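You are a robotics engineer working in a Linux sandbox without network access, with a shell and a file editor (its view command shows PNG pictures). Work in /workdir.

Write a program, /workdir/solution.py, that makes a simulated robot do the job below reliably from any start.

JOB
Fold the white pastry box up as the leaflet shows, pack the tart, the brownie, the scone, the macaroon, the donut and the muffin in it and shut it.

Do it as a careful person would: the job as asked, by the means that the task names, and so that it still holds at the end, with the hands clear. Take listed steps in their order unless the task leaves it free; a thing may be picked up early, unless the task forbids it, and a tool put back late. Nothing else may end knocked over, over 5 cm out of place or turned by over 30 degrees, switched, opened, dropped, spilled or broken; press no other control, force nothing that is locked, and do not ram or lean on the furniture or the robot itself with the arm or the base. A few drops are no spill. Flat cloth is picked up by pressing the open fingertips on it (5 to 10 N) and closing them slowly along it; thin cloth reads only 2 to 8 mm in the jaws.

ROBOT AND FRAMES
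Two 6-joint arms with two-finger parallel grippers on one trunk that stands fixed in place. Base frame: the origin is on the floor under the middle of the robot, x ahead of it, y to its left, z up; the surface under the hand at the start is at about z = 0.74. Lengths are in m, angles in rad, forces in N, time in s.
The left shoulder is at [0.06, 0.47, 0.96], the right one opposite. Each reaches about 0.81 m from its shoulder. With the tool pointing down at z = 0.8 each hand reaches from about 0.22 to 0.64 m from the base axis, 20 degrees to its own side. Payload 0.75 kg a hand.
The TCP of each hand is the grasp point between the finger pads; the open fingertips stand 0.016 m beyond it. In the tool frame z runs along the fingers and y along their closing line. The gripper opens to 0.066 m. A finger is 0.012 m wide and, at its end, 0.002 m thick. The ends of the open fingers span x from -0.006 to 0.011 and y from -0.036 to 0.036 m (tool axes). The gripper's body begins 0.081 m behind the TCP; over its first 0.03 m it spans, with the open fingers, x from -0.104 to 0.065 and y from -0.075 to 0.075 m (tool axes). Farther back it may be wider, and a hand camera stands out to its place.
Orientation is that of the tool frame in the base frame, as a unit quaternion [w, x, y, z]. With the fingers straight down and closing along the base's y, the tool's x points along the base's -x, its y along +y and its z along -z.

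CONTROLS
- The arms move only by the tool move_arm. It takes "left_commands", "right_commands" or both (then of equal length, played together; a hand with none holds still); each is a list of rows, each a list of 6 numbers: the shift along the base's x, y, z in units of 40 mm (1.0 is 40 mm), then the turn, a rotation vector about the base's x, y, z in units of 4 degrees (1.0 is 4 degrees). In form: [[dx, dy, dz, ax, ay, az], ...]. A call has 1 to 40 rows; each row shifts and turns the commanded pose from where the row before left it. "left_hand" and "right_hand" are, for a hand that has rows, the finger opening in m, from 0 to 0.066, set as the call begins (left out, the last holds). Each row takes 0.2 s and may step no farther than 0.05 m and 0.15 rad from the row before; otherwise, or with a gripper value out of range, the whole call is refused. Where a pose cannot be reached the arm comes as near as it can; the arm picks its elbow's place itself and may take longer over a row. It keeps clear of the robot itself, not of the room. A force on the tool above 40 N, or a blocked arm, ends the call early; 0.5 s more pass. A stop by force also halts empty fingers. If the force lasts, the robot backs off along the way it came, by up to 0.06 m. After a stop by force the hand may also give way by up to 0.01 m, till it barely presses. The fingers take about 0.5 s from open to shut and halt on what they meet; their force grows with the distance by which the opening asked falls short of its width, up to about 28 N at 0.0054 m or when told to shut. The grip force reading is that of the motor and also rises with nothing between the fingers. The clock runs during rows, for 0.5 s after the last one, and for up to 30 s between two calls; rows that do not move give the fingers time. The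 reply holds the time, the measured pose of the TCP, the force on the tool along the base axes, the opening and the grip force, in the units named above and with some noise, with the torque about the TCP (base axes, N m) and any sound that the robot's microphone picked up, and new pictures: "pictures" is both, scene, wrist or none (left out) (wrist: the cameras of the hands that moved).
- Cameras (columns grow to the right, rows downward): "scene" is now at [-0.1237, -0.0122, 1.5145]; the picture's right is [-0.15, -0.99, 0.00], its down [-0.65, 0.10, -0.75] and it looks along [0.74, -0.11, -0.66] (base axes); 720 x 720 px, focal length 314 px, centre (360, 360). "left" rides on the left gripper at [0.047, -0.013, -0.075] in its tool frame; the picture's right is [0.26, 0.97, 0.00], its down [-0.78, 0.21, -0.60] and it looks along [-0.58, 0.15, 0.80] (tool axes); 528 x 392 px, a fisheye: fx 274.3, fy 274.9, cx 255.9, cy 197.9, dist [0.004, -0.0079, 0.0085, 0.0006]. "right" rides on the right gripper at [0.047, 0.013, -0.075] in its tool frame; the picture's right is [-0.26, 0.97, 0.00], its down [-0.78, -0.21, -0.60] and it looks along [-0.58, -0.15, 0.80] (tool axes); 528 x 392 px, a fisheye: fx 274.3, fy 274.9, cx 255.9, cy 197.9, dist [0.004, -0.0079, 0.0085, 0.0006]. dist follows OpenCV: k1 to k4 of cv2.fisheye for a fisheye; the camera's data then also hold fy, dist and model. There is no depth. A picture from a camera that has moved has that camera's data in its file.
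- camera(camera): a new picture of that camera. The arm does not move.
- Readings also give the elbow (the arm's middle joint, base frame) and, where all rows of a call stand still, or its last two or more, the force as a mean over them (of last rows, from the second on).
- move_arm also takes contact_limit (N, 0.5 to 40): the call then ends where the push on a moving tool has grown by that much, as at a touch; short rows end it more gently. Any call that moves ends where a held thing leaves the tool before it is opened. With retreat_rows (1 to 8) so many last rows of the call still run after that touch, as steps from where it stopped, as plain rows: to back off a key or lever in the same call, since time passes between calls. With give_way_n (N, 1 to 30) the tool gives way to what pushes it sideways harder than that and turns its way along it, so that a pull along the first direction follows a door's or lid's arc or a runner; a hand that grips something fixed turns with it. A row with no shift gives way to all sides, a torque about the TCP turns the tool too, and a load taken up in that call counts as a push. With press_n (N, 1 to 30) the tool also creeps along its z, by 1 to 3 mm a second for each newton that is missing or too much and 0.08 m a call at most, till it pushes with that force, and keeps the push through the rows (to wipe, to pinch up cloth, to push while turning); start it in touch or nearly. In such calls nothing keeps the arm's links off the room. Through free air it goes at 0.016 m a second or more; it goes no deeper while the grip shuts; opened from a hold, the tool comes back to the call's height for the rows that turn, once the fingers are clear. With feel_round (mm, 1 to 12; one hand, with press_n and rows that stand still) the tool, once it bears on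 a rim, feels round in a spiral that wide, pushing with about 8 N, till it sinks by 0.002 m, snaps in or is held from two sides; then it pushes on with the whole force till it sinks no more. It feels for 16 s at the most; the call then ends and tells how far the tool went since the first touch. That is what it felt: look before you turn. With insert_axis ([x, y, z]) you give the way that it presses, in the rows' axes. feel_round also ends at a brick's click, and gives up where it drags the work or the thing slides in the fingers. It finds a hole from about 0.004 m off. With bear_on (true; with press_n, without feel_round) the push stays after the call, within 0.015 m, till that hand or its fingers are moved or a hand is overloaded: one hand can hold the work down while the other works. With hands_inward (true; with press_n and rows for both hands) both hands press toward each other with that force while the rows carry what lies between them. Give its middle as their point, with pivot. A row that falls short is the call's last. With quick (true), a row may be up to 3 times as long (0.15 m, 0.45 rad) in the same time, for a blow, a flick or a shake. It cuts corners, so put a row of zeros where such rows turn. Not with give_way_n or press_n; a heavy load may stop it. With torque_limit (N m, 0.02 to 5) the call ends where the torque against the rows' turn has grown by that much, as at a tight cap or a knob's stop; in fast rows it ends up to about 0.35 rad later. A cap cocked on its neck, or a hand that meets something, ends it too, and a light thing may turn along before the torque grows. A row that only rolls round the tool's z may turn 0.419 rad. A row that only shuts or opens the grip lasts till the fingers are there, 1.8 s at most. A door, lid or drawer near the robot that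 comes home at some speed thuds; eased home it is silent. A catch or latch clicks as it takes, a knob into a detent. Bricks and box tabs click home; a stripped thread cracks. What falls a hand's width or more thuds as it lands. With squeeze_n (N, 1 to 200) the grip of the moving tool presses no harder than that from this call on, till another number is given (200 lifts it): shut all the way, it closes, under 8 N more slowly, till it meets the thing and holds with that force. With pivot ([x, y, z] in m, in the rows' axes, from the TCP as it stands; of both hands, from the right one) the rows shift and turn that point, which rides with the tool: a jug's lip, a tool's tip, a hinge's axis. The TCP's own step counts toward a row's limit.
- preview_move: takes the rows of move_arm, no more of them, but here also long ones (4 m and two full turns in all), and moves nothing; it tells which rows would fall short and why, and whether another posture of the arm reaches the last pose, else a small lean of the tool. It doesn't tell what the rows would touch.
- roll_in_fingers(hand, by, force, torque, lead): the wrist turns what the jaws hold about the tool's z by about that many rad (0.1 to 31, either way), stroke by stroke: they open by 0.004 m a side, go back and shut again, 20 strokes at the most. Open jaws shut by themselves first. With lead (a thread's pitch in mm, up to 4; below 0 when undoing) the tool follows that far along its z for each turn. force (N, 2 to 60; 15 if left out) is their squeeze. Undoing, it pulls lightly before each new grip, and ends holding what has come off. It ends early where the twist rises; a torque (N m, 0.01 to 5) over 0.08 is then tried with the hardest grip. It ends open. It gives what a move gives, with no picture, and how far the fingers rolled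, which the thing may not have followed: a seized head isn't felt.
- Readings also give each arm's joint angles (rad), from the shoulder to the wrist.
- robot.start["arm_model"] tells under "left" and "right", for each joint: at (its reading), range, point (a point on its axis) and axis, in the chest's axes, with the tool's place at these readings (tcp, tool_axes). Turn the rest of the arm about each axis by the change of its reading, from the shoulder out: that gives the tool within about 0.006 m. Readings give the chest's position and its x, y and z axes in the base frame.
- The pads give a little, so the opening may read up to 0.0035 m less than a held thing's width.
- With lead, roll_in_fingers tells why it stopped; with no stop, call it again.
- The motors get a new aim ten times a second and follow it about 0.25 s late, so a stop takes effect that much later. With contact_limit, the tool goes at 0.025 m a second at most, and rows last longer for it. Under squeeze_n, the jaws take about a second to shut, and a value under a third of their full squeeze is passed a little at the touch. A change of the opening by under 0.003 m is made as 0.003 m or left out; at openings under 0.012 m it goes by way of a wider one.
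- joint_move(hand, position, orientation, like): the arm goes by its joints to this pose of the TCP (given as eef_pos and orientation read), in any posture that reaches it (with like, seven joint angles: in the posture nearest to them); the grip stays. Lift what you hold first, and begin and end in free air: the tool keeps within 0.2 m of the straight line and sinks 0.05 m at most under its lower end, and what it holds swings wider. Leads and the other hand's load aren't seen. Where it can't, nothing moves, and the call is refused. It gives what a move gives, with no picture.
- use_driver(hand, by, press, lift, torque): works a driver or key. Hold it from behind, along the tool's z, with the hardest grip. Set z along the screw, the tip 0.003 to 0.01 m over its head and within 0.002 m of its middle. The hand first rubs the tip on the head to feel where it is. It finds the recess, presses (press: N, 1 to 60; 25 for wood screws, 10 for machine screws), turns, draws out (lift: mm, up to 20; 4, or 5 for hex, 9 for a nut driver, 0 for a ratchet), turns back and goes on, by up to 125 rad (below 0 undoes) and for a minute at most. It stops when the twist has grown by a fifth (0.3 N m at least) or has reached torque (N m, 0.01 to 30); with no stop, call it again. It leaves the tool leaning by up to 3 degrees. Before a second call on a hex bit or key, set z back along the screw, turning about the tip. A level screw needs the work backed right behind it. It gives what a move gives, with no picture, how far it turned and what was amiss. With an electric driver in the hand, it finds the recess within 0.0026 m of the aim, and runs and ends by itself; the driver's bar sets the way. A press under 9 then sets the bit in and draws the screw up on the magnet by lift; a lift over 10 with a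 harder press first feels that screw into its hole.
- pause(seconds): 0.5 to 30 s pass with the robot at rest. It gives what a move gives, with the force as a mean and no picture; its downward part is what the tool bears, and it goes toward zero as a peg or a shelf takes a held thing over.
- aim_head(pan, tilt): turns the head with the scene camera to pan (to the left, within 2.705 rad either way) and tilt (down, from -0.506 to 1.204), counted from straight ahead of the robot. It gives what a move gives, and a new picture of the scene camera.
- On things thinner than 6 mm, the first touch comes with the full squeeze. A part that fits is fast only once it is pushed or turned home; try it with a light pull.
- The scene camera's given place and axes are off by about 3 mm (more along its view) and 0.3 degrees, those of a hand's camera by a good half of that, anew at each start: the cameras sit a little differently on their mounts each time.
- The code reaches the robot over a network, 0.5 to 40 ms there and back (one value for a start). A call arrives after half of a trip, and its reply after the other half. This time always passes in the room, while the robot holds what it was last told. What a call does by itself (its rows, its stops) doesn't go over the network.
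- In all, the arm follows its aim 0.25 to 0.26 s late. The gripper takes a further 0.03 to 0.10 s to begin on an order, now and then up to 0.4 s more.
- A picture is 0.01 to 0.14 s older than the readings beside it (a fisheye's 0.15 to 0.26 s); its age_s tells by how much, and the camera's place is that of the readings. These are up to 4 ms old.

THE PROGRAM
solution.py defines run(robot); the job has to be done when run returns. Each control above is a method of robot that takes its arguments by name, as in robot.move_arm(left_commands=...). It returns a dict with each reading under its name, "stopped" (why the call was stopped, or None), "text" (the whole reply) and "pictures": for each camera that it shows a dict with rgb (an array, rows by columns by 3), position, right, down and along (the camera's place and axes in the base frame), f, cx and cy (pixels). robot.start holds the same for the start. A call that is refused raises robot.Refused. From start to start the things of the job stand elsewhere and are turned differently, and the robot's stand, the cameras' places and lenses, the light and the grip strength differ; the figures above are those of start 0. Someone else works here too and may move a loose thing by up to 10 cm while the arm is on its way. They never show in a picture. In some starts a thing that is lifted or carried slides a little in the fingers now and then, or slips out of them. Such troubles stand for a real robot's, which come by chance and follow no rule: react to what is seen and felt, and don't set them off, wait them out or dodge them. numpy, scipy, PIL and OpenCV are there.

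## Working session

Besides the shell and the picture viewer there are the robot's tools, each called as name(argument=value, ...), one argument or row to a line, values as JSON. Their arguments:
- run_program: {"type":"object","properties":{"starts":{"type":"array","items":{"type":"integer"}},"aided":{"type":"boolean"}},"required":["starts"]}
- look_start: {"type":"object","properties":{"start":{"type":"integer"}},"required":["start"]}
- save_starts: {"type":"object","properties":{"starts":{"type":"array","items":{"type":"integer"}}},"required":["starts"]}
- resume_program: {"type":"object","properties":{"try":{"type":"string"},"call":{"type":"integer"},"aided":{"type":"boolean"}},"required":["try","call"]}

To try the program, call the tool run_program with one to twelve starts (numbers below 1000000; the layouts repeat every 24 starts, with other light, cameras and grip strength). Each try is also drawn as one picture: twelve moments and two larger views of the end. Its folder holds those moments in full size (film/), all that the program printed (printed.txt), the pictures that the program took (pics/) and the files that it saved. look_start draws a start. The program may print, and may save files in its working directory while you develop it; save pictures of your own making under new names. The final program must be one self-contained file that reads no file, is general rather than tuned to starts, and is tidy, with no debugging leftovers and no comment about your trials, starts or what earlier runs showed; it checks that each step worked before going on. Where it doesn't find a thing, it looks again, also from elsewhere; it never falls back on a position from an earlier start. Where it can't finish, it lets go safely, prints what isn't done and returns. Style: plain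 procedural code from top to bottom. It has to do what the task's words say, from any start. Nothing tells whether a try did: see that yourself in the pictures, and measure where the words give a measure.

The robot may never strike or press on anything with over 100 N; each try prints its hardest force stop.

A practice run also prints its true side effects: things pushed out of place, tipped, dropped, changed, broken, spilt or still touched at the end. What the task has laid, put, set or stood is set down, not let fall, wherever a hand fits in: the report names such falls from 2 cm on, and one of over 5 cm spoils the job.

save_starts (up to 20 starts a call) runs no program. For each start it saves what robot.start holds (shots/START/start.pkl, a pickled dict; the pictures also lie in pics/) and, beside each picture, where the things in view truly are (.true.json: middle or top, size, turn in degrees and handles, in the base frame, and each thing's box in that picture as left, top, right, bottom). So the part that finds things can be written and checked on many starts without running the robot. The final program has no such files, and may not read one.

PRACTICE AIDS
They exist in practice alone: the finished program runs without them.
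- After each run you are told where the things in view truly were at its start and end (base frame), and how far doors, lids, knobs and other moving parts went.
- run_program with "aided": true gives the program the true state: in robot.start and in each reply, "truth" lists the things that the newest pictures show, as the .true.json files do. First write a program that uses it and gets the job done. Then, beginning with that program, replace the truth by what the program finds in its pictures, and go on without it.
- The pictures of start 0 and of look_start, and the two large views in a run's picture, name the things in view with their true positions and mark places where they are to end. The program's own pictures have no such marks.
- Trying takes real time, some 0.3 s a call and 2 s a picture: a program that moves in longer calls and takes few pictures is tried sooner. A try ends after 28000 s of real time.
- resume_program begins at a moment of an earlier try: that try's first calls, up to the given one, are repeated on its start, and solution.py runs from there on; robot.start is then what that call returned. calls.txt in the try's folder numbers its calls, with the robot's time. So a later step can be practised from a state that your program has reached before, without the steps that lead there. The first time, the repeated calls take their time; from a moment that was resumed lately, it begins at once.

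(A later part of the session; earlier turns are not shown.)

```bash
cd /workdir; ls; ls dev; wc -l dev/p*.py; cat dev/p7_fold.py
```

```text
an_cal.py
an_f.py
an_id.py
an_k.py
an_k2.py
an_k3.py
blank_mosaic.npy
cam.py
dev
dev_076
dev_080
dev_098
dev_103
dev_111
dev_old
ed.py
edit1.py
edit2.py
edit3.py
edit4.py
edit5.py
fing.py
fit0.py
g1.py
l2.sh
last.sh
ld.py
lg.sh
mk.sh
mke.sh
montage.py
o1.txt
o2.txt
pics
runs
shots
show.sh
sm.py
solution.py
st.sh
start0
sv.sh
t_b.py
t_dry.py
t_edge.py
t_f.py
t_far.py
t_fit.py
t_hold.py
t_lay.py
t_past.py
t_plan.py
t_plot.py
t_r2.py
t_r3.py
t_rec.py
t_rec2.py
t_room.py
t_s.py
t_s2.py
t_v.py
t_vis.py
t_wp.py
top.py
true_pose.pkl
truthfit.py
wv.sh
base.py
dbg.py
dbg_old.py
e0.py
e1.py
e10.py
e11.py
e12.py
e13.py
e14.py
e15.py
e16.py
e17.py
e18.py
e19.py
e2.py
e20.py
e21.py
e22.py
e23.py
e24.py
e25.py
e26.py
e27.py
e28.py
e3.py
e30.py
e31.py
e32.py
e33.py
e34.py
e35.py
e36.py
e37.py
e38.py
e39.py
e4.py
e40.py
e41.py
e5.py
e6.py
e7.py
e8.py
e9.py
kin.py
p1_core.py
p2_model.py
p3_room.py
p4_move.py
p5_plan.py
p6_hold.py
p7_fold.py
p8_lid.py
p9_pack.py
state.py
x4_plan.py
x5_hold.py
x6_fold.py
x7_lid.py
   193 dev/p1_core.py
   373 dev/p2_model.py
   182 dev/p3_room.py
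   245 dev/p4_move.py
   262 dev/p5_plan.py
   354 dev/p6_hold.py
   374 dev/p7_fold.py
   236 dev/p8_lid.py
   437 dev/p9_pack.py
  2656 total
# ---------------------------------------------------------------- working at a crease
# A spot is a place on a crease with a way to stand over it: the jaws close across the crease, `finger`
# is the outer one, and the tool leans along the crease. Depths run inward from the crease, heights up
# from the table; a tilt leans the hand's body inward.

def crease_spot(name, offset, finger, lean):
    _, crease, reach, _ = PANELS[name]
    inward = -box_way(*reach)
    along = np.cross(inward, UP)
    tool = turn(inward, lean) @ tool_axes(np.arctan2(along[1], along[0]) + (np.pi if finger > 0 else 0))
    return {'at': box_point(*crease) + offset * along, 'inward': inward, 'along': along, 'tool': tool, 'finger': finger}


def inner_tip(spot, opening):
    """The inner fingertip in the tool frame; the outer one for an opening below zero."""
    return lowest_corner(spot['tool'], -spot['finger'] * opening / 2)


def inner_pose(spot, depth, height, tilt, opening):
    tool = turn(-spot['along'], tilt) @ spot['tool']
    return tip_pose(spot['at'] + depth * spot['inward'] + height * UP, tool, inner_tip(spot, opening))


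def outer_pose(spot, depth, height, tilt, opening):
    return inner_pose(spot, depth, height, tilt, -opening)


def tip_heights(hand, spot):
    """Heights of the inner and the outer fingertip over the table."""
    return np.array([tip_now(hand, inner_tip(spot, s * jaws(hand)[0]))[2] - TABLE for s in (1, -1)])


def tip_depth(hand, spot):
    return (tip_now(hand, inner_tip(spot, jaws(hand)[0])) - spot['at']) @ spot['inward']


def pin(hand, spot, depth, height, tilt, opening, force, share=1.0, shove=0.0, degrees=4.0, **options):
    """Press with the inner fingertip, which bears `share` of the force; the outer one bears the rest.
    The hand also shoves inward with so many newtons."""
    push = pressing(1.0, inner_tip(spot, (2 * share - 1) * opening), shove * spot['inward'] - force * UP)
    move({hand: [inner_pose(spot, depth, height, tilt, opening)]}, push={hand: push}, step=0.004, degrees=degrees, **options)


def check_jaws(hand, what, low=0.0004, high=0.003):
    if not low <= jaws(hand)[0] <= high:
        raise Mishap(f'{what} is not in the jaws')


def grasp_card(hand, pose, what, *limits):
    move({hand: [pose]}, step=0.01)
    set_jaws(hand, 0.0, rows=4)
    check_jaws(hand, what, *limits)


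def spring_back(degrees):
    """The angle a crease keeps after it was bent this far."""
    return max(0.0, 0.55 * (degrees - 12))


# ---------------------------------------------------------------- the side walls

SIDES = ('side+', 'side-')
SWEEP_OPENING = 0.03
PINCHES = ((7.5, 0), (7.5, 0), (9.5, -2), (6, 2), (11, 0), (4.5, -2), (8, 2))


def twisted_spot(name, option, degrees):
    spot = crease_spot(name, *option)
    return dict(spot, tool=turn(UP, degrees) @ spot['tool'])


def lift_need(name):
    return need('left', product(np.arange(-0.08, 0.081, 0.02), (1, -1), (0, 6, -6, 12, -12)),
                lambda *option: [inner_pose(crease_spot(name, *option), 0.008, 0.0, tilt, OPEN) for tilt in (-4, 12, 28)],
                lambda offset, finger, lean: (offset / 0.2) ** 2 + (lean / 12) ** 2)


def land(spot):
    """Touch the card with the inner fingertip and the table with the outer one, and slide that one up against the
    wall's edge. Returns the heights at which the inner and the outer one touched."""
    move({'left': [inner_pose(spot, 0.008, 0.009, 2, OPEN)]}, step=0.006)
    pin('left', spot, 0.008, 0.0, 2, OPEN, 10, wait=1)
    inner = tip_heights('left', spot)[0]
    move({'left': [inner_pose(spot, 0.008, 0.011, -4.5, OPEN)]}, step=0.004, touching=('left',))
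    pin('left', spot, 0.008, 0.004, -4.5, OPEN, 8, share=0, wait=1)
    outer, aim = tip_heights('left', spot)[1], OPEN - WALL + 0.003
    for shove in np.arange(2.5, 13, 1.2):
        pin('left', spot, aim, 0.004, -4.5, OPEN, 8, share=0, shove=shove, wait=1)
        if tip_depth('left', spot) > aim - 0.001:
            break
    return np.array([inner, outer])


def pinch_up(spot, touch, squeeze):
    """Pin the floor with the inner fingertip, squeeze the wall's edge with the outer one and slowly tilt the hand.
    Returns the angle at which the wall is held at the end, 0 if it has slipped off."""
    tilt, depth = -np.degrees((touch[0] - touch[1]) / OPEN) - 0.2, tip_depth('left', spot)
    for _ in range(3):
        pin('left', spot, depth, touch[0], tilt, OPEN, 24, share=0.55, shove=2, degrees=1, wait=1)
        error = np.diff(tip_heights('left', spot) - touch)[0]
        if -0.0006 < error < 0.0002:
            break
        tilt -= np.degrees(error / OPEN)
    shift_aim('left', np.outer([1, 1, 0, 0, 0], 0.001 * spot['inward']), squeeze_n=squeeze, left_hand=WALL - 0.004)
    depth = tip_depth('left', spot)
    pin('left', spot, depth + 0.001, touch[0], tilt, jaws('left')[0], 26, share=0.8, shove=2, wait=1)
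    for tilt, pace in ((0.5, 0.5), (9, 0.7), (27, 2.0)):
        pin('left', spot, depth + 0.001, touch[0], tilt, jaws('left')[0], 25, shove=2, degrees=pace)
    opening, force = jaws('left')
    reached = np.degrees(np.arcsin(np.clip((tip_heights('left', spot)[1] - touch[1]) / WALL, 0, 1)))
    pin('left', spot, depth, touch[0], tilt, opening, 14, grip={'left': min(opening + 0.003, OPEN)}, wait=1)
    move({'left': [inner_pose(spot, depth, 0.008, tilt, opening)]}, touching=('left',), step=0.004)
    move({'left': [inner_pose(spot, 0.008, 0.018, 0, OPEN)]}, grip={'left': OPEN}, squeeze_n=200, look=True)
    return reached if force > 1.5 and opening > WALL - 0.002 else 0.0


def lift_side(name):
    """Pinch a side wall off the table till a fingertip fits under its edge. Each pinch sets the crease a little;
    the squeeze and the twist of the jaws vary, since the card's edge slips from too light and from too hard a grip."""
    rest('right')
    for number, (squeeze, twist) in enumerate(PINCHES):
        option = settle(lift_need(name))
        pose = inner_pose(twisted_spot(name, option, twist), 0.008, 0.018, 0, OPEN)
        if not number or distance_to('left', pose) > 0.035:
            approach('left', pose, OPEN)
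        spot, before = twisted_spot(name, option, twist), crease_angle(name)
        felt = pinch_up(spot, land(spot), squeeze)
        set_creases({name: max(before, spring_back(felt))}, 0.05)
        look_close('left')
        if crease_angle(name) > (10 if number < 3 else 7.5):
            return
    raise Mishap('the side wall stays on the table')


def sweep_pose(spot, angle, bite, tilt):
    """The outer finger carries a wall at this angle, with the wall's edge `bite` above the fingertip."""
    angle, lean = np.radians(angle), np.radians(min(-tilt, 90 - angle))
    height = max(WALL * np.sin(angle) - bite * np.cos(lean) + CARD, 0.002)
    return outer_pose(spot, bite * np.sin(lean) - WALL * np.cos(angle), height, tilt, SWEEP_OPENING)


def sweep_need(name):
    """The finger is best set near the front, where the other hand holds the box against its push."""
    front = -PANELS[name][2][0]
    wanted = need('left', product(front * np.array([0.075, 0.05, 0.025, 0.0]), (1, -1), range(-40, 41, 10), (-18, -12)),
                  lambda *option: [sweep_pose(crease_spot(name, *option[:3]), angle, 0.012, option[3]) for angle in (0, 90, 150)],
                  lambda offset, finger, lean, tilt: (front * offset / 0.075 - 1) ** 2 * 0.7 + (lean / 55) ** 2 + ((tilt + 18) / 25) ** 2,
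                  SWEEP_OPENING)
    return dict(wanted, sweeps=in_box(np.vstack([card_points(name, {name: angle}) for angle in range(30, 166, 15)])))


def sweep_over(spot, tilt, start):
    """Get the outer finger under a wall's edge, carry the wall over, press it down and let it spring back.
    Returns whether it went nearly flat."""
    finger, bite = inner_tip(spot, -SWEEP_OPENING), np.clip(WALL * np.sin(np.radians(start)), 0.004, 0.014)
    tcp, tool = sweep_pose(spot, start, bite, tilt)
    move({'left': [(tcp - 0.009 * spot['inward'], tool)]}, push={'left': pressing(2, finger)}, step=0.006, wait=1)
    move({'left': [(tcp, tool)]}, push={'left': pressing(5, finger, spot['inward'])}, step=0.003, wait=1)
    rising = [sweep_pose(spot, angle, bite + 0.002, tilt) for angle in np.arange(start + 8, max(60, start + 9), 8)]
    move({'left': rising}, push={'left': pressing(4, finger, spot['inward'])}, step=0.012)
    poses = [sweep_pose(spot, angle, 0.014, tilt) for angle in range(70, 161, 10)]
    move({'left': poses[int(max(0, start - 55) / 10):]}, touching=('left',), step=0.012)
    for _ in range(10):
        height = tip_heights('left', spot)[1]
        if height < 0.0095:
            break
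        angle = 183 - np.degrees(np.arcsin(np.clip((height - 0.002) / 0.042, 0, 1)))
        move({'left': [sweep_pose(spot, angle, 0.011, tilt)]}, push={'left': pressing(25, finger)}, wait=8)
    flat = tip_heights('left', spot)[1] < 0.014
    move({'left': poses[-2::-1] + [raised(poses[0], 0.09)]}, touching=('left',), step=0.015, look=True)
    return flat


def fold_side(name):
    if crease_angle(name) < 7.5:
        lift_side(name)
    *option, tilt = hold_for(sweep_need(name), FRONT_HOLDS)
    spot, start = crease_spot(name, *option), crease_angle(name)
    tcp, tool = sweep_pose(spot, start, 0.0, tilt)
    approach('left', (tcp - 0.01 * spot['inward'] + 0.012 * UP, tool), SWEEP_OPENING)
    flat = sweep_over(crease_spot(name, *option), tilt, start)
    ears = family(name)[1:]
    outcomes = [dict(zip([name] + ears, angles)) for angles in ((90, -41, -41), (45, 0, 0), (25, 0, 0), (start / 2, 0, 0))]
    if judge('left', outcomes) != 0 or not flat:
        raise Mishap('the side wall does not stand')


def side_needs(name, more=()):
    return [lift_need(name)] + with_holder([sweep_need(name), *more], FRONT_HOLDS)


def easier_side():
    """The side wall for which the flat blank can be placed better."""
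    find_pastries()
    return min(SIDES, key=lambda name: best_place(side_needs(name), False, np.zeros(len(state['loose']), bool))[0])


# ---------------------------------------------------------------- the ears

EARS = ('back ear-', 'front ear-', 'front ear+', 'back ear+')
EAR_PINCH = ((0.034, 0.044), (0.0, 0.046), (-0.014, 0.04), (-0.024, 0.03), (-0.03, 0.018), (-0.034, 0.003))


def ear_pose(name, flip, lean, angle, height=0.036, slant=4):
    """The jaws hold an ear, bent by this angle, near its free end; the side wall is held nearly upright."""
    end, inward = box_way(*PANELS[name][2]), -box_way(*PANELS[PANELS[name][0]][2])
    swing = turn(np.cross(inward, UP), slant) @ turn(np.cross(end, inward), angle)
    tool = tool_axes(np.arctan2(end[1], end[0]) + flip * np.pi, end, lean)
    hinge = box_point(0, 0, CARD) + EAR_Y * end - SIDE_X * inward
    return tip_pose(hinge + swing @ (0.04 * end + height * UP), swing @ tool)


def ear_need(name):
    return need('left', product((0, 1), range(-20, 21, 5)), lambda *option: [ear_pose(name, *option, angle) for angle in range(-30, 151, 30)],
                lambda flip, lean: (lean / 30) ** 2, 0.02)


def fold_ear(name):
    """Take an ear by its faces and turn it in, well past the square."""
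    option = hold_for(ear_need(name), FRONT_HOLDS)
    start = np.clip(crease_angle(name), -30, 90)
    approach('left', ear_pose(name, *option, start, 0.07), 0.055)
    try:
        grasp_card('left', ear_pose(name, *option, start), 'the ear')
        move({'left': [ear_pose(name, *option, angle) for angle in np.arange(152, start, -8)[::-1]]}, degrees=8.2, touching=('left',), wait=2)
        check_jaws('left', 'the ear')
    except Mishap:
        let_go()
        approach('left', ear_pose(name, *option, 30, 0.1), OPEN)
        judge('left', [{name: angle} for angle in (-41, -10, 20, 50, 78)])
        raise
    move({'left': [ear_pose(name, *option, angle, slant=(angle - 112) / 8) for angle in range(144, 79, -8)]}, degrees=8.2, touching=('left',))
    set_jaws('left', 0.025)
    move({'left': [ear_pose(name, *option, 80, 0.075, 0)]})
    set_creases({name: 78})


def squeeze_pose(name, finger, lean, beyond, opening, height=0.03):
    """The outer finger lies outside a side wall, `beyond` the crease of one of its ears."""
    side = PANELS[name][0]
    spot = crease_spot(side, (EAR_Y + beyond) * PANELS[name][2][1] * PANELS[side][2][0], finger, lean)
    return outer_pose(spot, -0.001 - min(opening / 8, 0.003), height, 0, opening)


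def squeeze_need(name):
    return need('left', product((1, -1), range(-20, 21, 10)), lambda *option: [squeeze_pose(name, *option, *step) for step in EAR_PINCH[::2]],
                lambda finger, lean: (lean / 30) ** 2, 0.04)


def squeeze_ear(name):
    """Press a back ear flat against its side wall, so that it springs back no farther than the box's end."""
    option = hold_for(squeeze_need(name), FRONT_HOLDS)
    approach('left', squeeze_pose(name, *option, *EAR_PINCH[0], 0.075), EAR_PINCH[0][1])
    for beyond, opening in EAR_PINCH:
        move({'left': [squeeze_pose(name, *option, beyond, opening)]}, grip={'left': opening}, touching=('left',), step=0.01, wait=1)
    set_jaws('left', 0.0, rows=10)
    check_jaws('left', 'the ear', 0.0022, 0.01)
    for beyond, opening in EAR_PINCH[-3:0:-1]:
        move({'left': [squeeze_pose(name, *option, beyond, opening)]}, grip={'left': opening}, touching=('left',), step=0.01)
    move({'left': [squeeze_pose(name, *option, 0.02, 0.046, height) for height in (0.03, 0.075)]})
    set_creases({name: 95})


def ear_needs():
    return [ear_need(name) for name in EARS] + [squeeze_need(name) for name in EARS[::3]]


# ---------------------------------------------------------------- the front wall
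# Paths: depth and height of a fingertip, and for the roll also the tilt and the opening.

FRONT_LIFT, RAISE_OPENING = 12, 0.045
RAISE_PATH = ((-0.121, 0.017), (-0.081, 0.017), (-0.083, 0.038), (-0.081, 0.055), (-0.073, 0.077), (-0.056, 0.096), (-0.031, 0.107),
              (0.002, 0.109))
ROLL_PATH = ((-0.1, 0.046, -30, 0.02), (-0.08, 0.052, -30, 0.02), (-0.06, 0.072, -30, 0.02), (-0.036, 0.086, -30, 0.02),
             (-0.02, 0.09, -30, 0.046), (0.0, 0.092, -30, 0.046), (0.019, 0.087, -30, 0.046), (0.031, 0.076, -30, 0.046),
             (0.0375, 0.064, -30, 0.046), (0.038, 0.054, -26, 0.045), (0.033, 0.039, -20, 0.038), (0.028, 0.032, -16, 0.032),
             (0.023, 0.027, -12, 0.026), (0.017, 0.023, -8, 0.02), (0.011, 0.021, -5, 0.013),
             (0.024, 0.018, -3, 0.03), (0.024, 0.005, -3, 0.03))


def side_grasp(sign, y, flip, lean, lift, height=0.028):
    """The jaws hold a side wall while the box's front is lifted by so many degrees about its back crease."""
    pose = tip_pose(box_point(sign * SIDE_X, y, height), tool_axes(box_heading(90 + 180 * flip), box_way(0, -1), lean))
    return turned_pose(pose, box_point(0, END_Y), turn(box_way(-1, 0), lift))


def front_need(poses_of, opening, keep_off=None):
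    """The right hand works at the front crease; `poses_of` gives its poses for a spot."""
    return need('right', product((0.0, 0.012, -0.012), (1, -1), range(-40, 41, 10)), lambda *option: poses_of(crease_spot('front', *option)),
                lambda offset, finger, lean: (offset / 0.12) ** 2 + (lean / 55) ** 2, opening, keep_off)


def raise_poses(spot, path=RAISE_PATH):
    return [outer_pose(spot, depth, height, -25, RAISE_OPENING) for depth, height in path]


def raise_needs():
    grasp = need('left', product((-1, 1), (0.0, 0.025), (0, 1), (25, 15, 35)),
                 lambda *option: [side_grasp(*option, lift) for lift in (0, FRONT_LIFT)],
                 lambda sign, y, flip, lean: ((lean - 25) / 40) ** 2 + 4 * y, 0.01)
    return [front_need(raise_poses, RAISE_OPENING), grasp]


def raise_front():
    """The left hand lifts the box's front by a side wall, till the front wall's edge comes up between the right
    hand's fingers; the outer one then carries the wall upright."""
    needs = raise_needs()
    option, grasp = settle(*needs), insist(needs[1])
    approach('left', side_grasp(*grasp, 0, 0.07), 0.04)
    grasp_card('left', side_grasp(*grasp, 0), 'the side wall')
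    state['arm']['left']['holds'] = 'wall'
    approach('right', raise_poses(crease_spot('front', *option), [(-0.121, 0.06)])[0], RAISE_OPENING)
    spot = crease_spot('front', *option)
    poses = raise_poses(spot)
    move({'right': poses[:1]}, step=0.012)
    move({'left': [side_grasp(*grasp, lift) for lift in (4, 8, FRONT_LIFT)]}, step=0.008, touching=('left',))
    move({'right': poses[1:2]}, step=0.008, touching=('right',))
    move({'right': poses[2:]}, push={'right': pressing(2, inner_tip(spot, -RAISE_OPENING), spot['inward'])}, step=0.008, wait=8)
    move({'right': raise_poses(spot, ((-0.026, 0.128), (-0.056, 0.153), (-0.105, 0.153)))})
    move({'left': [side_grasp(*grasp, lift) for lift in (8, 4, 0)]}, step=0.008, touching=('left',))
    set_jaws('left', 0.03)
    state['arm']['left']['holds'] = None
    move({'left': [side_grasp(*grasp, 0, 0.08)]})
    move({'right': raise_poses(spot, [(-0.115, 0.113)])}, look=True)
    judge('right', [{'front': angle} for angle in (36, 18, 0)])
    if crease_angle('front') < 25:
        raise Mishap('the front wall stays down')


def roll_poses(spot):
    return [inner_pose(spot, *step) for step in ROLL_PATH]


def roll_need():
    return front_need(lambda spot: roll_poses(spot)[::2] + [outer_pose(spot, 0.0, 0.0, 0, 0.007)], 0.04)


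def press_tabs_home(option, squeeze):
    """Squeeze the rolled wall lightly and stroke it downward, so that its tabs slide into their slots."""
    move({'right': [outer_pose(crease_spot('front', *option), -0.009, 0.02, 0, 0.024)]}, grip={'right': 0.024}, squeeze_n=200, step=0.004)
    spot = crease_spot('front', *option)
    move({'right': [outer_pose(spot, -0.0012, 0.02, 0, 0.007)]}, grip={'right': 0.0}, squeeze_n=squeeze, wait=7, touching=('right',))
    move({'right': [outer_pose(spot, -0.0012, 0.008, 0, 0.007)]}, push={'right': pressing(2 * squeeze)}, step=0.002, wait=3)


def roll_front():
    """The inner finger rolls the inner wall over the ears while the outer one keeps the front wall upright."""
    if crease_angle('front') < 25:
        raise_front()
    option, clicks = hold_for(roll_need(), FLOOR_HOLDS), state['clicks']
    approach('right', inner_pose(crease_spot('front', *option), -0.11, 0.085, -30, 0.02), 0.02, height=0.11)
    spot = crease_spot('front', *option)
    for pose, (_, height, _, opening) in zip(roll_poses(spot), ROLL_PATH[:-2]):
        push = pressing(2.5, inner_tip(spot, opening), spot['inward'] if height > 0.07 else -UP)
        move({'right': [pose]}, grip={'right': opening}, push={'right': push}, step=0.008, wait=1)
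    move({'right': roll_poses(spot)[-2:]}, grip={'right': 0.03}, touching=('right',), step=0.004, wait=1)
    for opening in (0.02, 0.012, 0.0):
        move({'right': [outer_pose(spot, -0.002, 0.005, -3, opening)]}, grip={'right': opening}, touching=('right',), wait=5)
    for squeeze in (7, 10, 14):
        if state['clicks'] < clicks + 2:
            press_tabs_home(option, squeeze)
    move({'right': [outer_pose(spot, -0.012, height, 0, 0.03) for height in (0.015, 0.03, 0.09)]}, grip={'right': 0.03}, squeeze_n=200,
         touching=('right',), step=0.01, look=True)
    if state['clicks'] == clicks:
        judge('right', [dict(zip(family('front'), angles)) for angles in ((40, 0, 10), (42, 10, 40), (45, 35, 55), (90, 74, 105))])
        raise Mishap('the tabs did not click home')
    set_creases({'front': 90, 'top': 88, 'inner': 92}, 0.005)
    set_creases(dict.fromkeys(SIDES + EARS[1:3], 90), 0.005)


def front_needs():
    return raise_needs() + with_holder([roll_need()], FLOOR_HOLDS)
```

```bash
cd /workdir; cat dev/p6_hold.py
```

```text
# ---------------------------------------------------------------- keeping the box in sight

def set_creases(degrees, spread=0.07):
    """Note new angles of creases. Those known only roughly are springy, and each picture may correct them."""
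    for name, angle in degrees.items():
        reset([CREASE[name]], np.radians(angle), spread)
        state['springy'][name] = spread > 0.01


def crease_angle(name):
    return np.degrees(state['x'][CREASE[name]])


def fit_scene(view, moved=0.01):
    """Fit the box to a picture of the scene camera, searching widely if it is not where it was."""
    loosen(BOX, [moved, moved, 4 * moved])
    loosen([CREASE[name] for name, springy in state['springy'].items() if springy and state['cov'][CREASE[name], CREASE[name]] < 0.003], 0.05)
    count, share = fit_view(view, (8, 5, 3, 2, 2))
    if share < 0.7:
        near = dict(view)
        loosen(BOX, [0.1, 0.1, 0.4])
        found, wide = fit_view(view, (5, 3, 2, 2), search_box(view))
        if wide < share + 0.15 or found < count:
            view.update(near)
    accept(view)


def fit_close(view):
    loosen(BOX, [0.004, 0.004, 0.016])
    count, share = fit_view(view, (16, 10, 6, 4, 3, 2))
    if count >= 15 and share > 0.4:
        accept(view)


def look_over(moved=0.01):
    view = snapshot('scene')
    fit_scene(view, moved)
    return view


def look_close(hand):
    """Fit the box to the picture that came with the hand's last move, after a look from above."""
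    view, before = hand_view(hand), state['x'][BOX].copy()
    look_over()
    fit_close(view)
    if np.abs((state['x'][BOX] - before) / [0.025, 0.025, 0.2]).max() > 1:
        raise Mishap('the box has been moved')


def approach(hand, pose, opening, **options):
    """Travel to a pose beside the work and look from there."""
    make_way(hand, pose)
    travel(hand, pose, grip={hand: opening}, squeeze_n=200, look=True, **options)
    look_close(hand)


def judge(hand, candidates):
    """Which of some sets of crease angles the hand's last picture and one from above bear out; returns its number."""
    close, above = hand_view(hand), snapshot('scene')
    weights = 1 + np.isin(MARKS['panel'], [panel for name in candidates[0] for panel in family(name)])
    prior, fits, scores = {'fit': (state['x'], state['cov'])}, [], []
    for degrees in candidates:
        accept(prior)
        set_creases(degrees, 0.1)
        fit_scene(above)
        fit_close(close)
        fits.append({'fit': (state['x'], state['cov'])})
        scores.append(sum(weights @ (2 * view['met'] - view['wanted']) for view in (above, close)))
    state['scores'] = scores
    accept(fits[np.argmax(scores)])
    return np.argmax(scores)


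# ---------------------------------------------------------------- holding and sliding the box

FRONT_LIMIT = -0.2
FRONT_HOLDS = [(x, -0.182) for x in (0, 0.03, -0.03, 0.06, -0.06)]
FLOOR_HOLDS = [(x, y) for y in (0.02, 0.045, 0.07) for x in (0, 0.025, -0.025)]
DRAG_HOLDS = [(0, y) for y in (0, 0.03, -0.03, 0.06, -0.06)]


def lowest_corner(tool, y):
    """The corner of a fingertip that meets a level surface first."""
    slope = np.clip(-tool[2, 0] / 0.05, -1, 1)
    return np.array([0.004 + 0.005 * slope, y, 0.016])


def outward_heading(hand, place):
    return np.arctan2(place[1] - SHOULDER[hand][1], place[0] - SHOULDER[hand][0])


def hold_pose(place, heading, lean):
    """Both open fingertips stand round a place, given in the box frame, and keep inside the blank's front edge."""
    tool = tool_axes(box_heading(heading), about_z(box_heading(heading))[:, 0], lean)
    y = max(place[1], FRONT_LIMIT + abs(np.cos(np.radians(heading))) * OPEN / 2)
    return tip_pose(box_point(place[0], y), tool, lowest_corner(tool, 0.0))


def hold_need(hand, places, moving_card=np.zeros((0, 3))):
    def dislike(place, heading, lean):
        swing = wrap(box_heading(heading) - outward_heading(hand, box_point(*place)))
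        return 0.03 * places.index(place) + 0.3 * swing ** 2 + ((lean - 38) / 70) ** 2

    ahead = 15 * round(np.degrees(outward_heading(hand, (0.4, 0.1)) - box_heading(0)) / 15)
    return need(hand, product(places, range(ahead - 75, ahead + 76, 15), (5, 15, 24, 32, 39, 46)), lambda *option: [hold_pose(*option)],
                dislike, OPEN, joined(standing_card(), packed_pastries(), (moving_card, np.full(len(moving_card), 0.004))))


def with_holder(needs, places):
    """The needs of one hand, and the other hand's need to hold the box down meanwhile at one of the places."""
    holder = hold_need(other(needs[0]['hand']), places, moved_points(np.vstack([wanted['sweeps'] for wanted in needs]), state['x'][BOX]))
    centres, radii = arm_balls(holder['hand'], *need_poses(holder, state['x'][BOX]), OPEN)
    for wanted in needs:
        gaps = [gap_between((centres[:, 0, :-5], radii[:-5]), option_balls(wanted, state['x'][BOX], k)) for k in range(len(wanted['options']))]
        wanted['holder'], wanted['nearness'] = holder, (0.05 - np.array(gaps)) / 0.035
    return needs + [holder]


def turned_pose(pose, pivot, swing):
    return pivot + swing @ (pose[0] - pivot), swing @ pose[1]


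def hold(hand, pose, force):
    """Touch down with each fingertip in turn to find the level, then press with both. Returns the levelled pose."""
    make_way(hand, pose)
    travel(hand, (pose[0] + 0.012 * UP, pose[1]), grip={hand: OPEN}, squeeze_n=200)
    middle, axis, touch = pose[0] + pose[1] @ lowest_corner(pose[1], 0.0), np.cross(UP, pose[1][:, 1]), []
    for s in (1, -1):
        corner, (tcp, tool) = lowest_corner(pose[1], s * OPEN / 2), turned_pose(pose, middle, turn(axis, 3.5 * s))
        move({hand: [(tcp + 0.003 * UP, tool)]}, push={hand: pressing(9, corner)}, step=0.004, wait=1)
        touch.append(tip_now(hand, corner)[2])
    state['touch'] = touch
    pose = turned_pose(pose, middle, turn(axis, np.clip(np.degrees((touch[1] - touch[0]) / OPEN), -3, 3)))
    move({hand: [(pose[0] + 0.008 * UP, pose[1])]}, touching=(hand,), degrees=2)
    bear_down(hand, pose, pressing(force, lowest_corner(pose[1], 0.0)))
    return pose


def hold_for(wanted, places):
    """Have the other hand hold the box down at one of the places, clear of the work. Returns the option for that work."""
    worker, hand = wanted['hand'], other(wanted['hand'])
    option = settle(*with_holder([wanted], places))
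    avoid = option_balls(wanted, state['x'][BOX], wanted['options'].index(option))
    if is_pressing(hand):
        if state['held at'] in places and gap_between(standing_arm(hand), avoid) > 0.025:
            return option
        lift_off(hand)
    holder = with_holder([wanted], places)[1]
    best, _, trouble, _ = weigh(holder, state['x'][BOX], avoid)
    if trouble > 1.2:
        raise Mishap('the other hand finds no place to hold the box')
    pose, state['held at'] = hold_pose(*holder['options'][best]), holder['options'][best][0]
    if is_pressing(worker):
        lift_off(worker)
    if gap_between(arm_balls(hand, *raised(pose, 0.06), OPEN), standing_arm(worker)) < 0.03:
        rest(worker)
    hold(hand, pose, 23)
    return option


def carried_along(pose, change):
    """Where a pose goes when the box shifts and turns by `change`."""
    middle, swing = box_point(0, 0), about_z(change[2])
    return swing @ (pose[0] - middle) + middle + [change[0], change[1], 0], swing @ pose[1]


def standing_walls():
    return [name for name in SIDES + ('front',) if crease_angle(name) > 75]


def wall_grasp(name, offset, finger, lean, height=0.03):
    return inner_pose(crease_spot(name, offset, finger, lean), 0.001, height, 0, 0.0)


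def wall_need(hand):
    lid = card_points('back')
    return need(hand, product(standing_walls(), (0.0, 0.03, -0.03, 0.06, -0.06), (1, -1), range(-40, 41, 10)),
                lambda *option: [wall_grasp(*option), wall_grasp(*option, 0.07)],
                lambda name, offset, finger, lean: (offset / 0.15) ** 2 + (lean / 55) ** 2, 0.03, (lid, np.zeros(len(lid))))


def can_carry():
    return standing_walls() and any(best_option(wall_need(hand), [state['x'][BOX]])[0] < TOO_HARD for hand in HANDS)


def carry_box(hand, option, change):
    """Take a standing wall by its faces, and shift and turn the box by it."""
    approach(hand, wall_grasp(*option, 0.07), 0.036)
    tcp, tool = wall_grasp(*option)
    grasp_card(hand, (tcp, tool), 'the wall', 0.0004, 0.009)
    poses = [carried_along((tcp + 0.003 * UP, tool), share * change) for share in np.linspace(0, 1, 11)]
    state['x'][BOX] += change
    move({hand: poses + [wall_grasp(*option)]}, touching=(hand,), step=0.012, degrees=4, wait=1)
    set_jaws(hand, 0.03)
    move({hand: [wall_grasp(*option, 0.08)]})
    look_over(0.02)


def drag_box(hand, option, change):
    """Shift the box under two fingertips. It cannot be turned that way."""
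    tcp, tool = hold(hand, hold_pose(*option), 14)
    way = np.r_[change[:2], 0.0]
    move({hand: [(tcp + way + 0.004 * unit(way), tool)]}, push={hand: pressing(14, lowest_corner(tool, 0.0), 0.3 * unit(way) - UP)}, step=0.01)
    state['x'][BOX] += change
    lift_off(hand, 0.07)
    look_over()


def plan_leg(target):
    """How a hand can take the box to a pose, or a part of the way: by a wall if it can, else by dragging it."""
    change = np.r_[target[:2] - state['x'][BOX[:2]], wrap(target[2] - state['x'][BOX[2]])]
    for step in (carry_box, drag_box) if standing_walls() else (drag_box,):
        needs = {hand: wall_need(hand) if step is carry_box else hold_need(hand, DRAG_HOLDS) for hand in HANDS}
        for share in (1.0, 0.6, 0.3):
            leg = share * change * [1, 1, step is carry_box]
            path = state['x'][BOX] + np.outer((0, 0.5, 1), leg)
            cost, option, hand = min((*best_option(needs[hand], path), hand) for hand in HANDS)
            if cost < TOO_HARD:
                return step, hand, option, leg
    raise Mishap('no hand can move the box')


def move_box(target):
    """Bring the box to a new pose, in as many legs as the hands' reach asks for."""
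    for _ in range(5):
        off = np.abs(np.r_[target[:2] - state['x'][BOX[:2]], wrap(target[2] - state['x'][BOX[2]])]) > [0.008, 0.01, 0.045]
        if not off[:2].any() and not (off[2] and standing_walls()):
            return
        step, hand, option, leg = plan_leg(target)
        if step is drag_box and not off[:2].any():
            return
        rest(other(hand))
        step(hand, option, leg)


# ---------------------------------------------------------------- making room for a step

def moved_points(points, boxes):
    """Points given in the box frame, for each of many poses of the box."""
    c, s = np.cos(boxes[..., 2:]), np.sin(boxes[..., 2:])
    x, y = boxes[..., :1] + c * points[:, 0] - s * points[:, 1], boxes[..., 1:2] + s * points[:, 0] + c * points[:, 1]
    return np.stack([x, y, 0 * x + points[:, 2] + TABLE], -1)


def box_clearance(boxes, lifts_lid):
    """How well the box keeps on the table and off the leaflet and the platform at these poses; under 0 will not do."""
    card = in_box(card_points())[::2]
    placed = moved_points(card, boxes)
    floor = moved_points(np.array([(*corner, 0.0) for corner in PANELS['floor'][3]]), boxes)
    platform = np.where(lifts_lid | (card[:, 2] > 0.02), placed[..., 0] - PLATFORM_FRONT - 0.008, 1.0)
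    return np.minimum(within_table(floor).min(-1) + 0.02, np.minimum(gap_to_leaflet(placed) - 0.014, platform).min(-1))


def lies_on_card(place):
    return hidden_by_box({'pos': place - 0.1 * UP}, frames_with({}), place[None], 0.0)[0]


def swept_places(paths, places, margin=0.0):
    """At which of some places the card would push a pastry on each of these paths, or bears it already."""
    card, centres = in_box(card_points()), pastry_balls(places)[0]
    card, gaps = card[card[:, 2] < 0.04][::2], np.zeros(paths.shape[:2] + (len(centres),))
    for k in range(paths.shape[1]):
        gaps[:, k] = np.linalg.norm(moved_points(card, paths[:, k])[:, :, None, :2] - centres[:, :2], axis=-1).min(1)
    gaps -= PASTRY_RADIUS + margin
    pushed = (gaps[:, 1:-1].min(1) < np.minimum(0.002, gaps[:, 0] - 0.003)) | (gaps[:, -1] < 0.006)
    return pushed | np.array([lies_on_card(centre) for centre in centres], bool)


def crowded_pastries(boxes):
    """How many pastries would lie close beside the walls at each of these poses of the box."""
    offsets = loose_pastries()[0][:, :2] - boxes[:, None, :2]
    c, s = np.cos(boxes[:, 2:]), np.sin(boxes[:, 2:])
    beyond = np.maximum(np.abs(c * offsets[..., 0] + s * offsets[..., 1]), np.abs(c * offsets[..., 1] - s * offsets[..., 0])) - SIDE_X
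    return np.clip((0.065 - beyond) / 0.03, 0, 1).sum(1)


def best_place(needs, lifts_lid, stuck):
    """The cost of the pose of the box that suits these needs best, the way there, and the pastries that are in the way.
    Those marked as stuck cannot be moved."""
    now, fees = state['x'][BOX].copy(), np.where(stuck, 12.0, 1.2)
    turns = np.radians(np.arange(-12, 49, 5)) if can_carry() else now[2]
    grid = np.meshgrid(np.arange(0.28, 0.53, 0.0125), np.arange(-0.04, 0.33, 0.02), turns)
    boxes = np.vstack([now, np.stack(grid, -1).reshape(-1, 3)])
    boxes = boxes[box_clearance(boxes, lifts_lid) >= 0]
    paths = now + np.linspace(0, 1, 6)[:, None] * (boxes - now)[:, None]
    paths = paths[box_clearance(paths[:, 1:-1], False).min(1) > min(0.0, box_clearance(now, False)) - 0.012]
    if not len(paths):
        raise Mishap('there is no room for the box')
    swept, way = swept_places(paths, places_of(state['loose'])), np.linalg.norm((paths[:, -1] - now) * [1, 1, 0.1], axis=1)
    toll = 0.4 * (way > 0) + 1.5 * way + 0.8 * crowded_pastries(paths[:, -1])
    bound = toll + swept @ fees
    for wanted in needs:
        for k in np.flatnonzero(bound < bound.min() + 24):
            trouble = np.maximum(strain(wanted['hand'], *need_poses(wanted, paths[k, -1])).max(1), wanted['crowding'])
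            bound[k] += (cost_of(trouble, 0.88) + wanted['dislike']).min()
    best = (np.inf, None, None)
    for k in np.argsort(bound)[:400]:
        if bound[k] >= best[0]:
            break
        weighed = [weigh(wanted, paths[k, -1], limit=0.88) for wanted in needs]
        blocked = np.any([swept[k]] + [entry[3] for entry in weighed], 0)
        best = min(best, (toll[k] + blocked @ fees + sum(entry[1] for entry in weighed), k, blocked), key=lambda b: b[0])
    return best[0], paths[best[1]], best[2]


def in_the_way(needs, path, places):
    """At which places a pastry would hinder the box on this path, or the hands at its end."""
    hindering = swept_places(path[None], places, 0.008)[0]
    for wanted in needs:
        hindering |= gaps_to_each(option_balls(wanted, path[-1], weigh(wanted, path[-1], limit=0.88)[0]), pastry_balls(places)) < 0.014
    return hindering


def lies_far(places):
    """Which places only the left hand can reach. The raised lid would later bar its way there."""
    return np.linalg.norm(np.reshape(places, (-1, 3))[:, :2] - SHOULDER['right'][:2], axis=1) > 0.72


def make_room(needs, lifts_lid=False):
    """Slide the box to where the hands can meet these needs; pastries in the way or far off are set aside first."""
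    let_go()
    find_pastries()
    stuck = np.zeros(len(state['loose']), bool)
    for _ in range(16):
        _, path, blocked = best_place(needs, lifts_lid, stuck)
        misplaced = blocked | lies_far(places_of(state['loose']))
        if not (misplaced & ~stuck).any():
            break
        spots = free_spots()
        hindering = in_the_way(needs, path, spots) | lies_far(spots)
        if set_aside([state['loose'][k] for k in np.flatnonzero(misplaced)], spots, hindering, (0.38, -0.26)):
            find_pastries()
            stuck = np.zeros(len(state['loose']), bool)
        else:
            stuck |= misplaced
    if blocked.any():
        raise Mishap('pastries stay in the way')
    move_box(path[-1])


def insist(wanted):
    option = choose(wanted)
    if option is None:
        raise Mishap('the hands cannot reach the work')
    return option


def settle(*needs, lifts_lid=False):
    """The best option for the first need; room is made first if one of the needs cannot be met as things lie."""
    if any(choose(wanted) is None for wanted in needs) or box_clearance(state['x'][BOX], lifts_lid) < -0.008:
        make_room(needs, lifts_lid)
    return insist(needs[0])
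```

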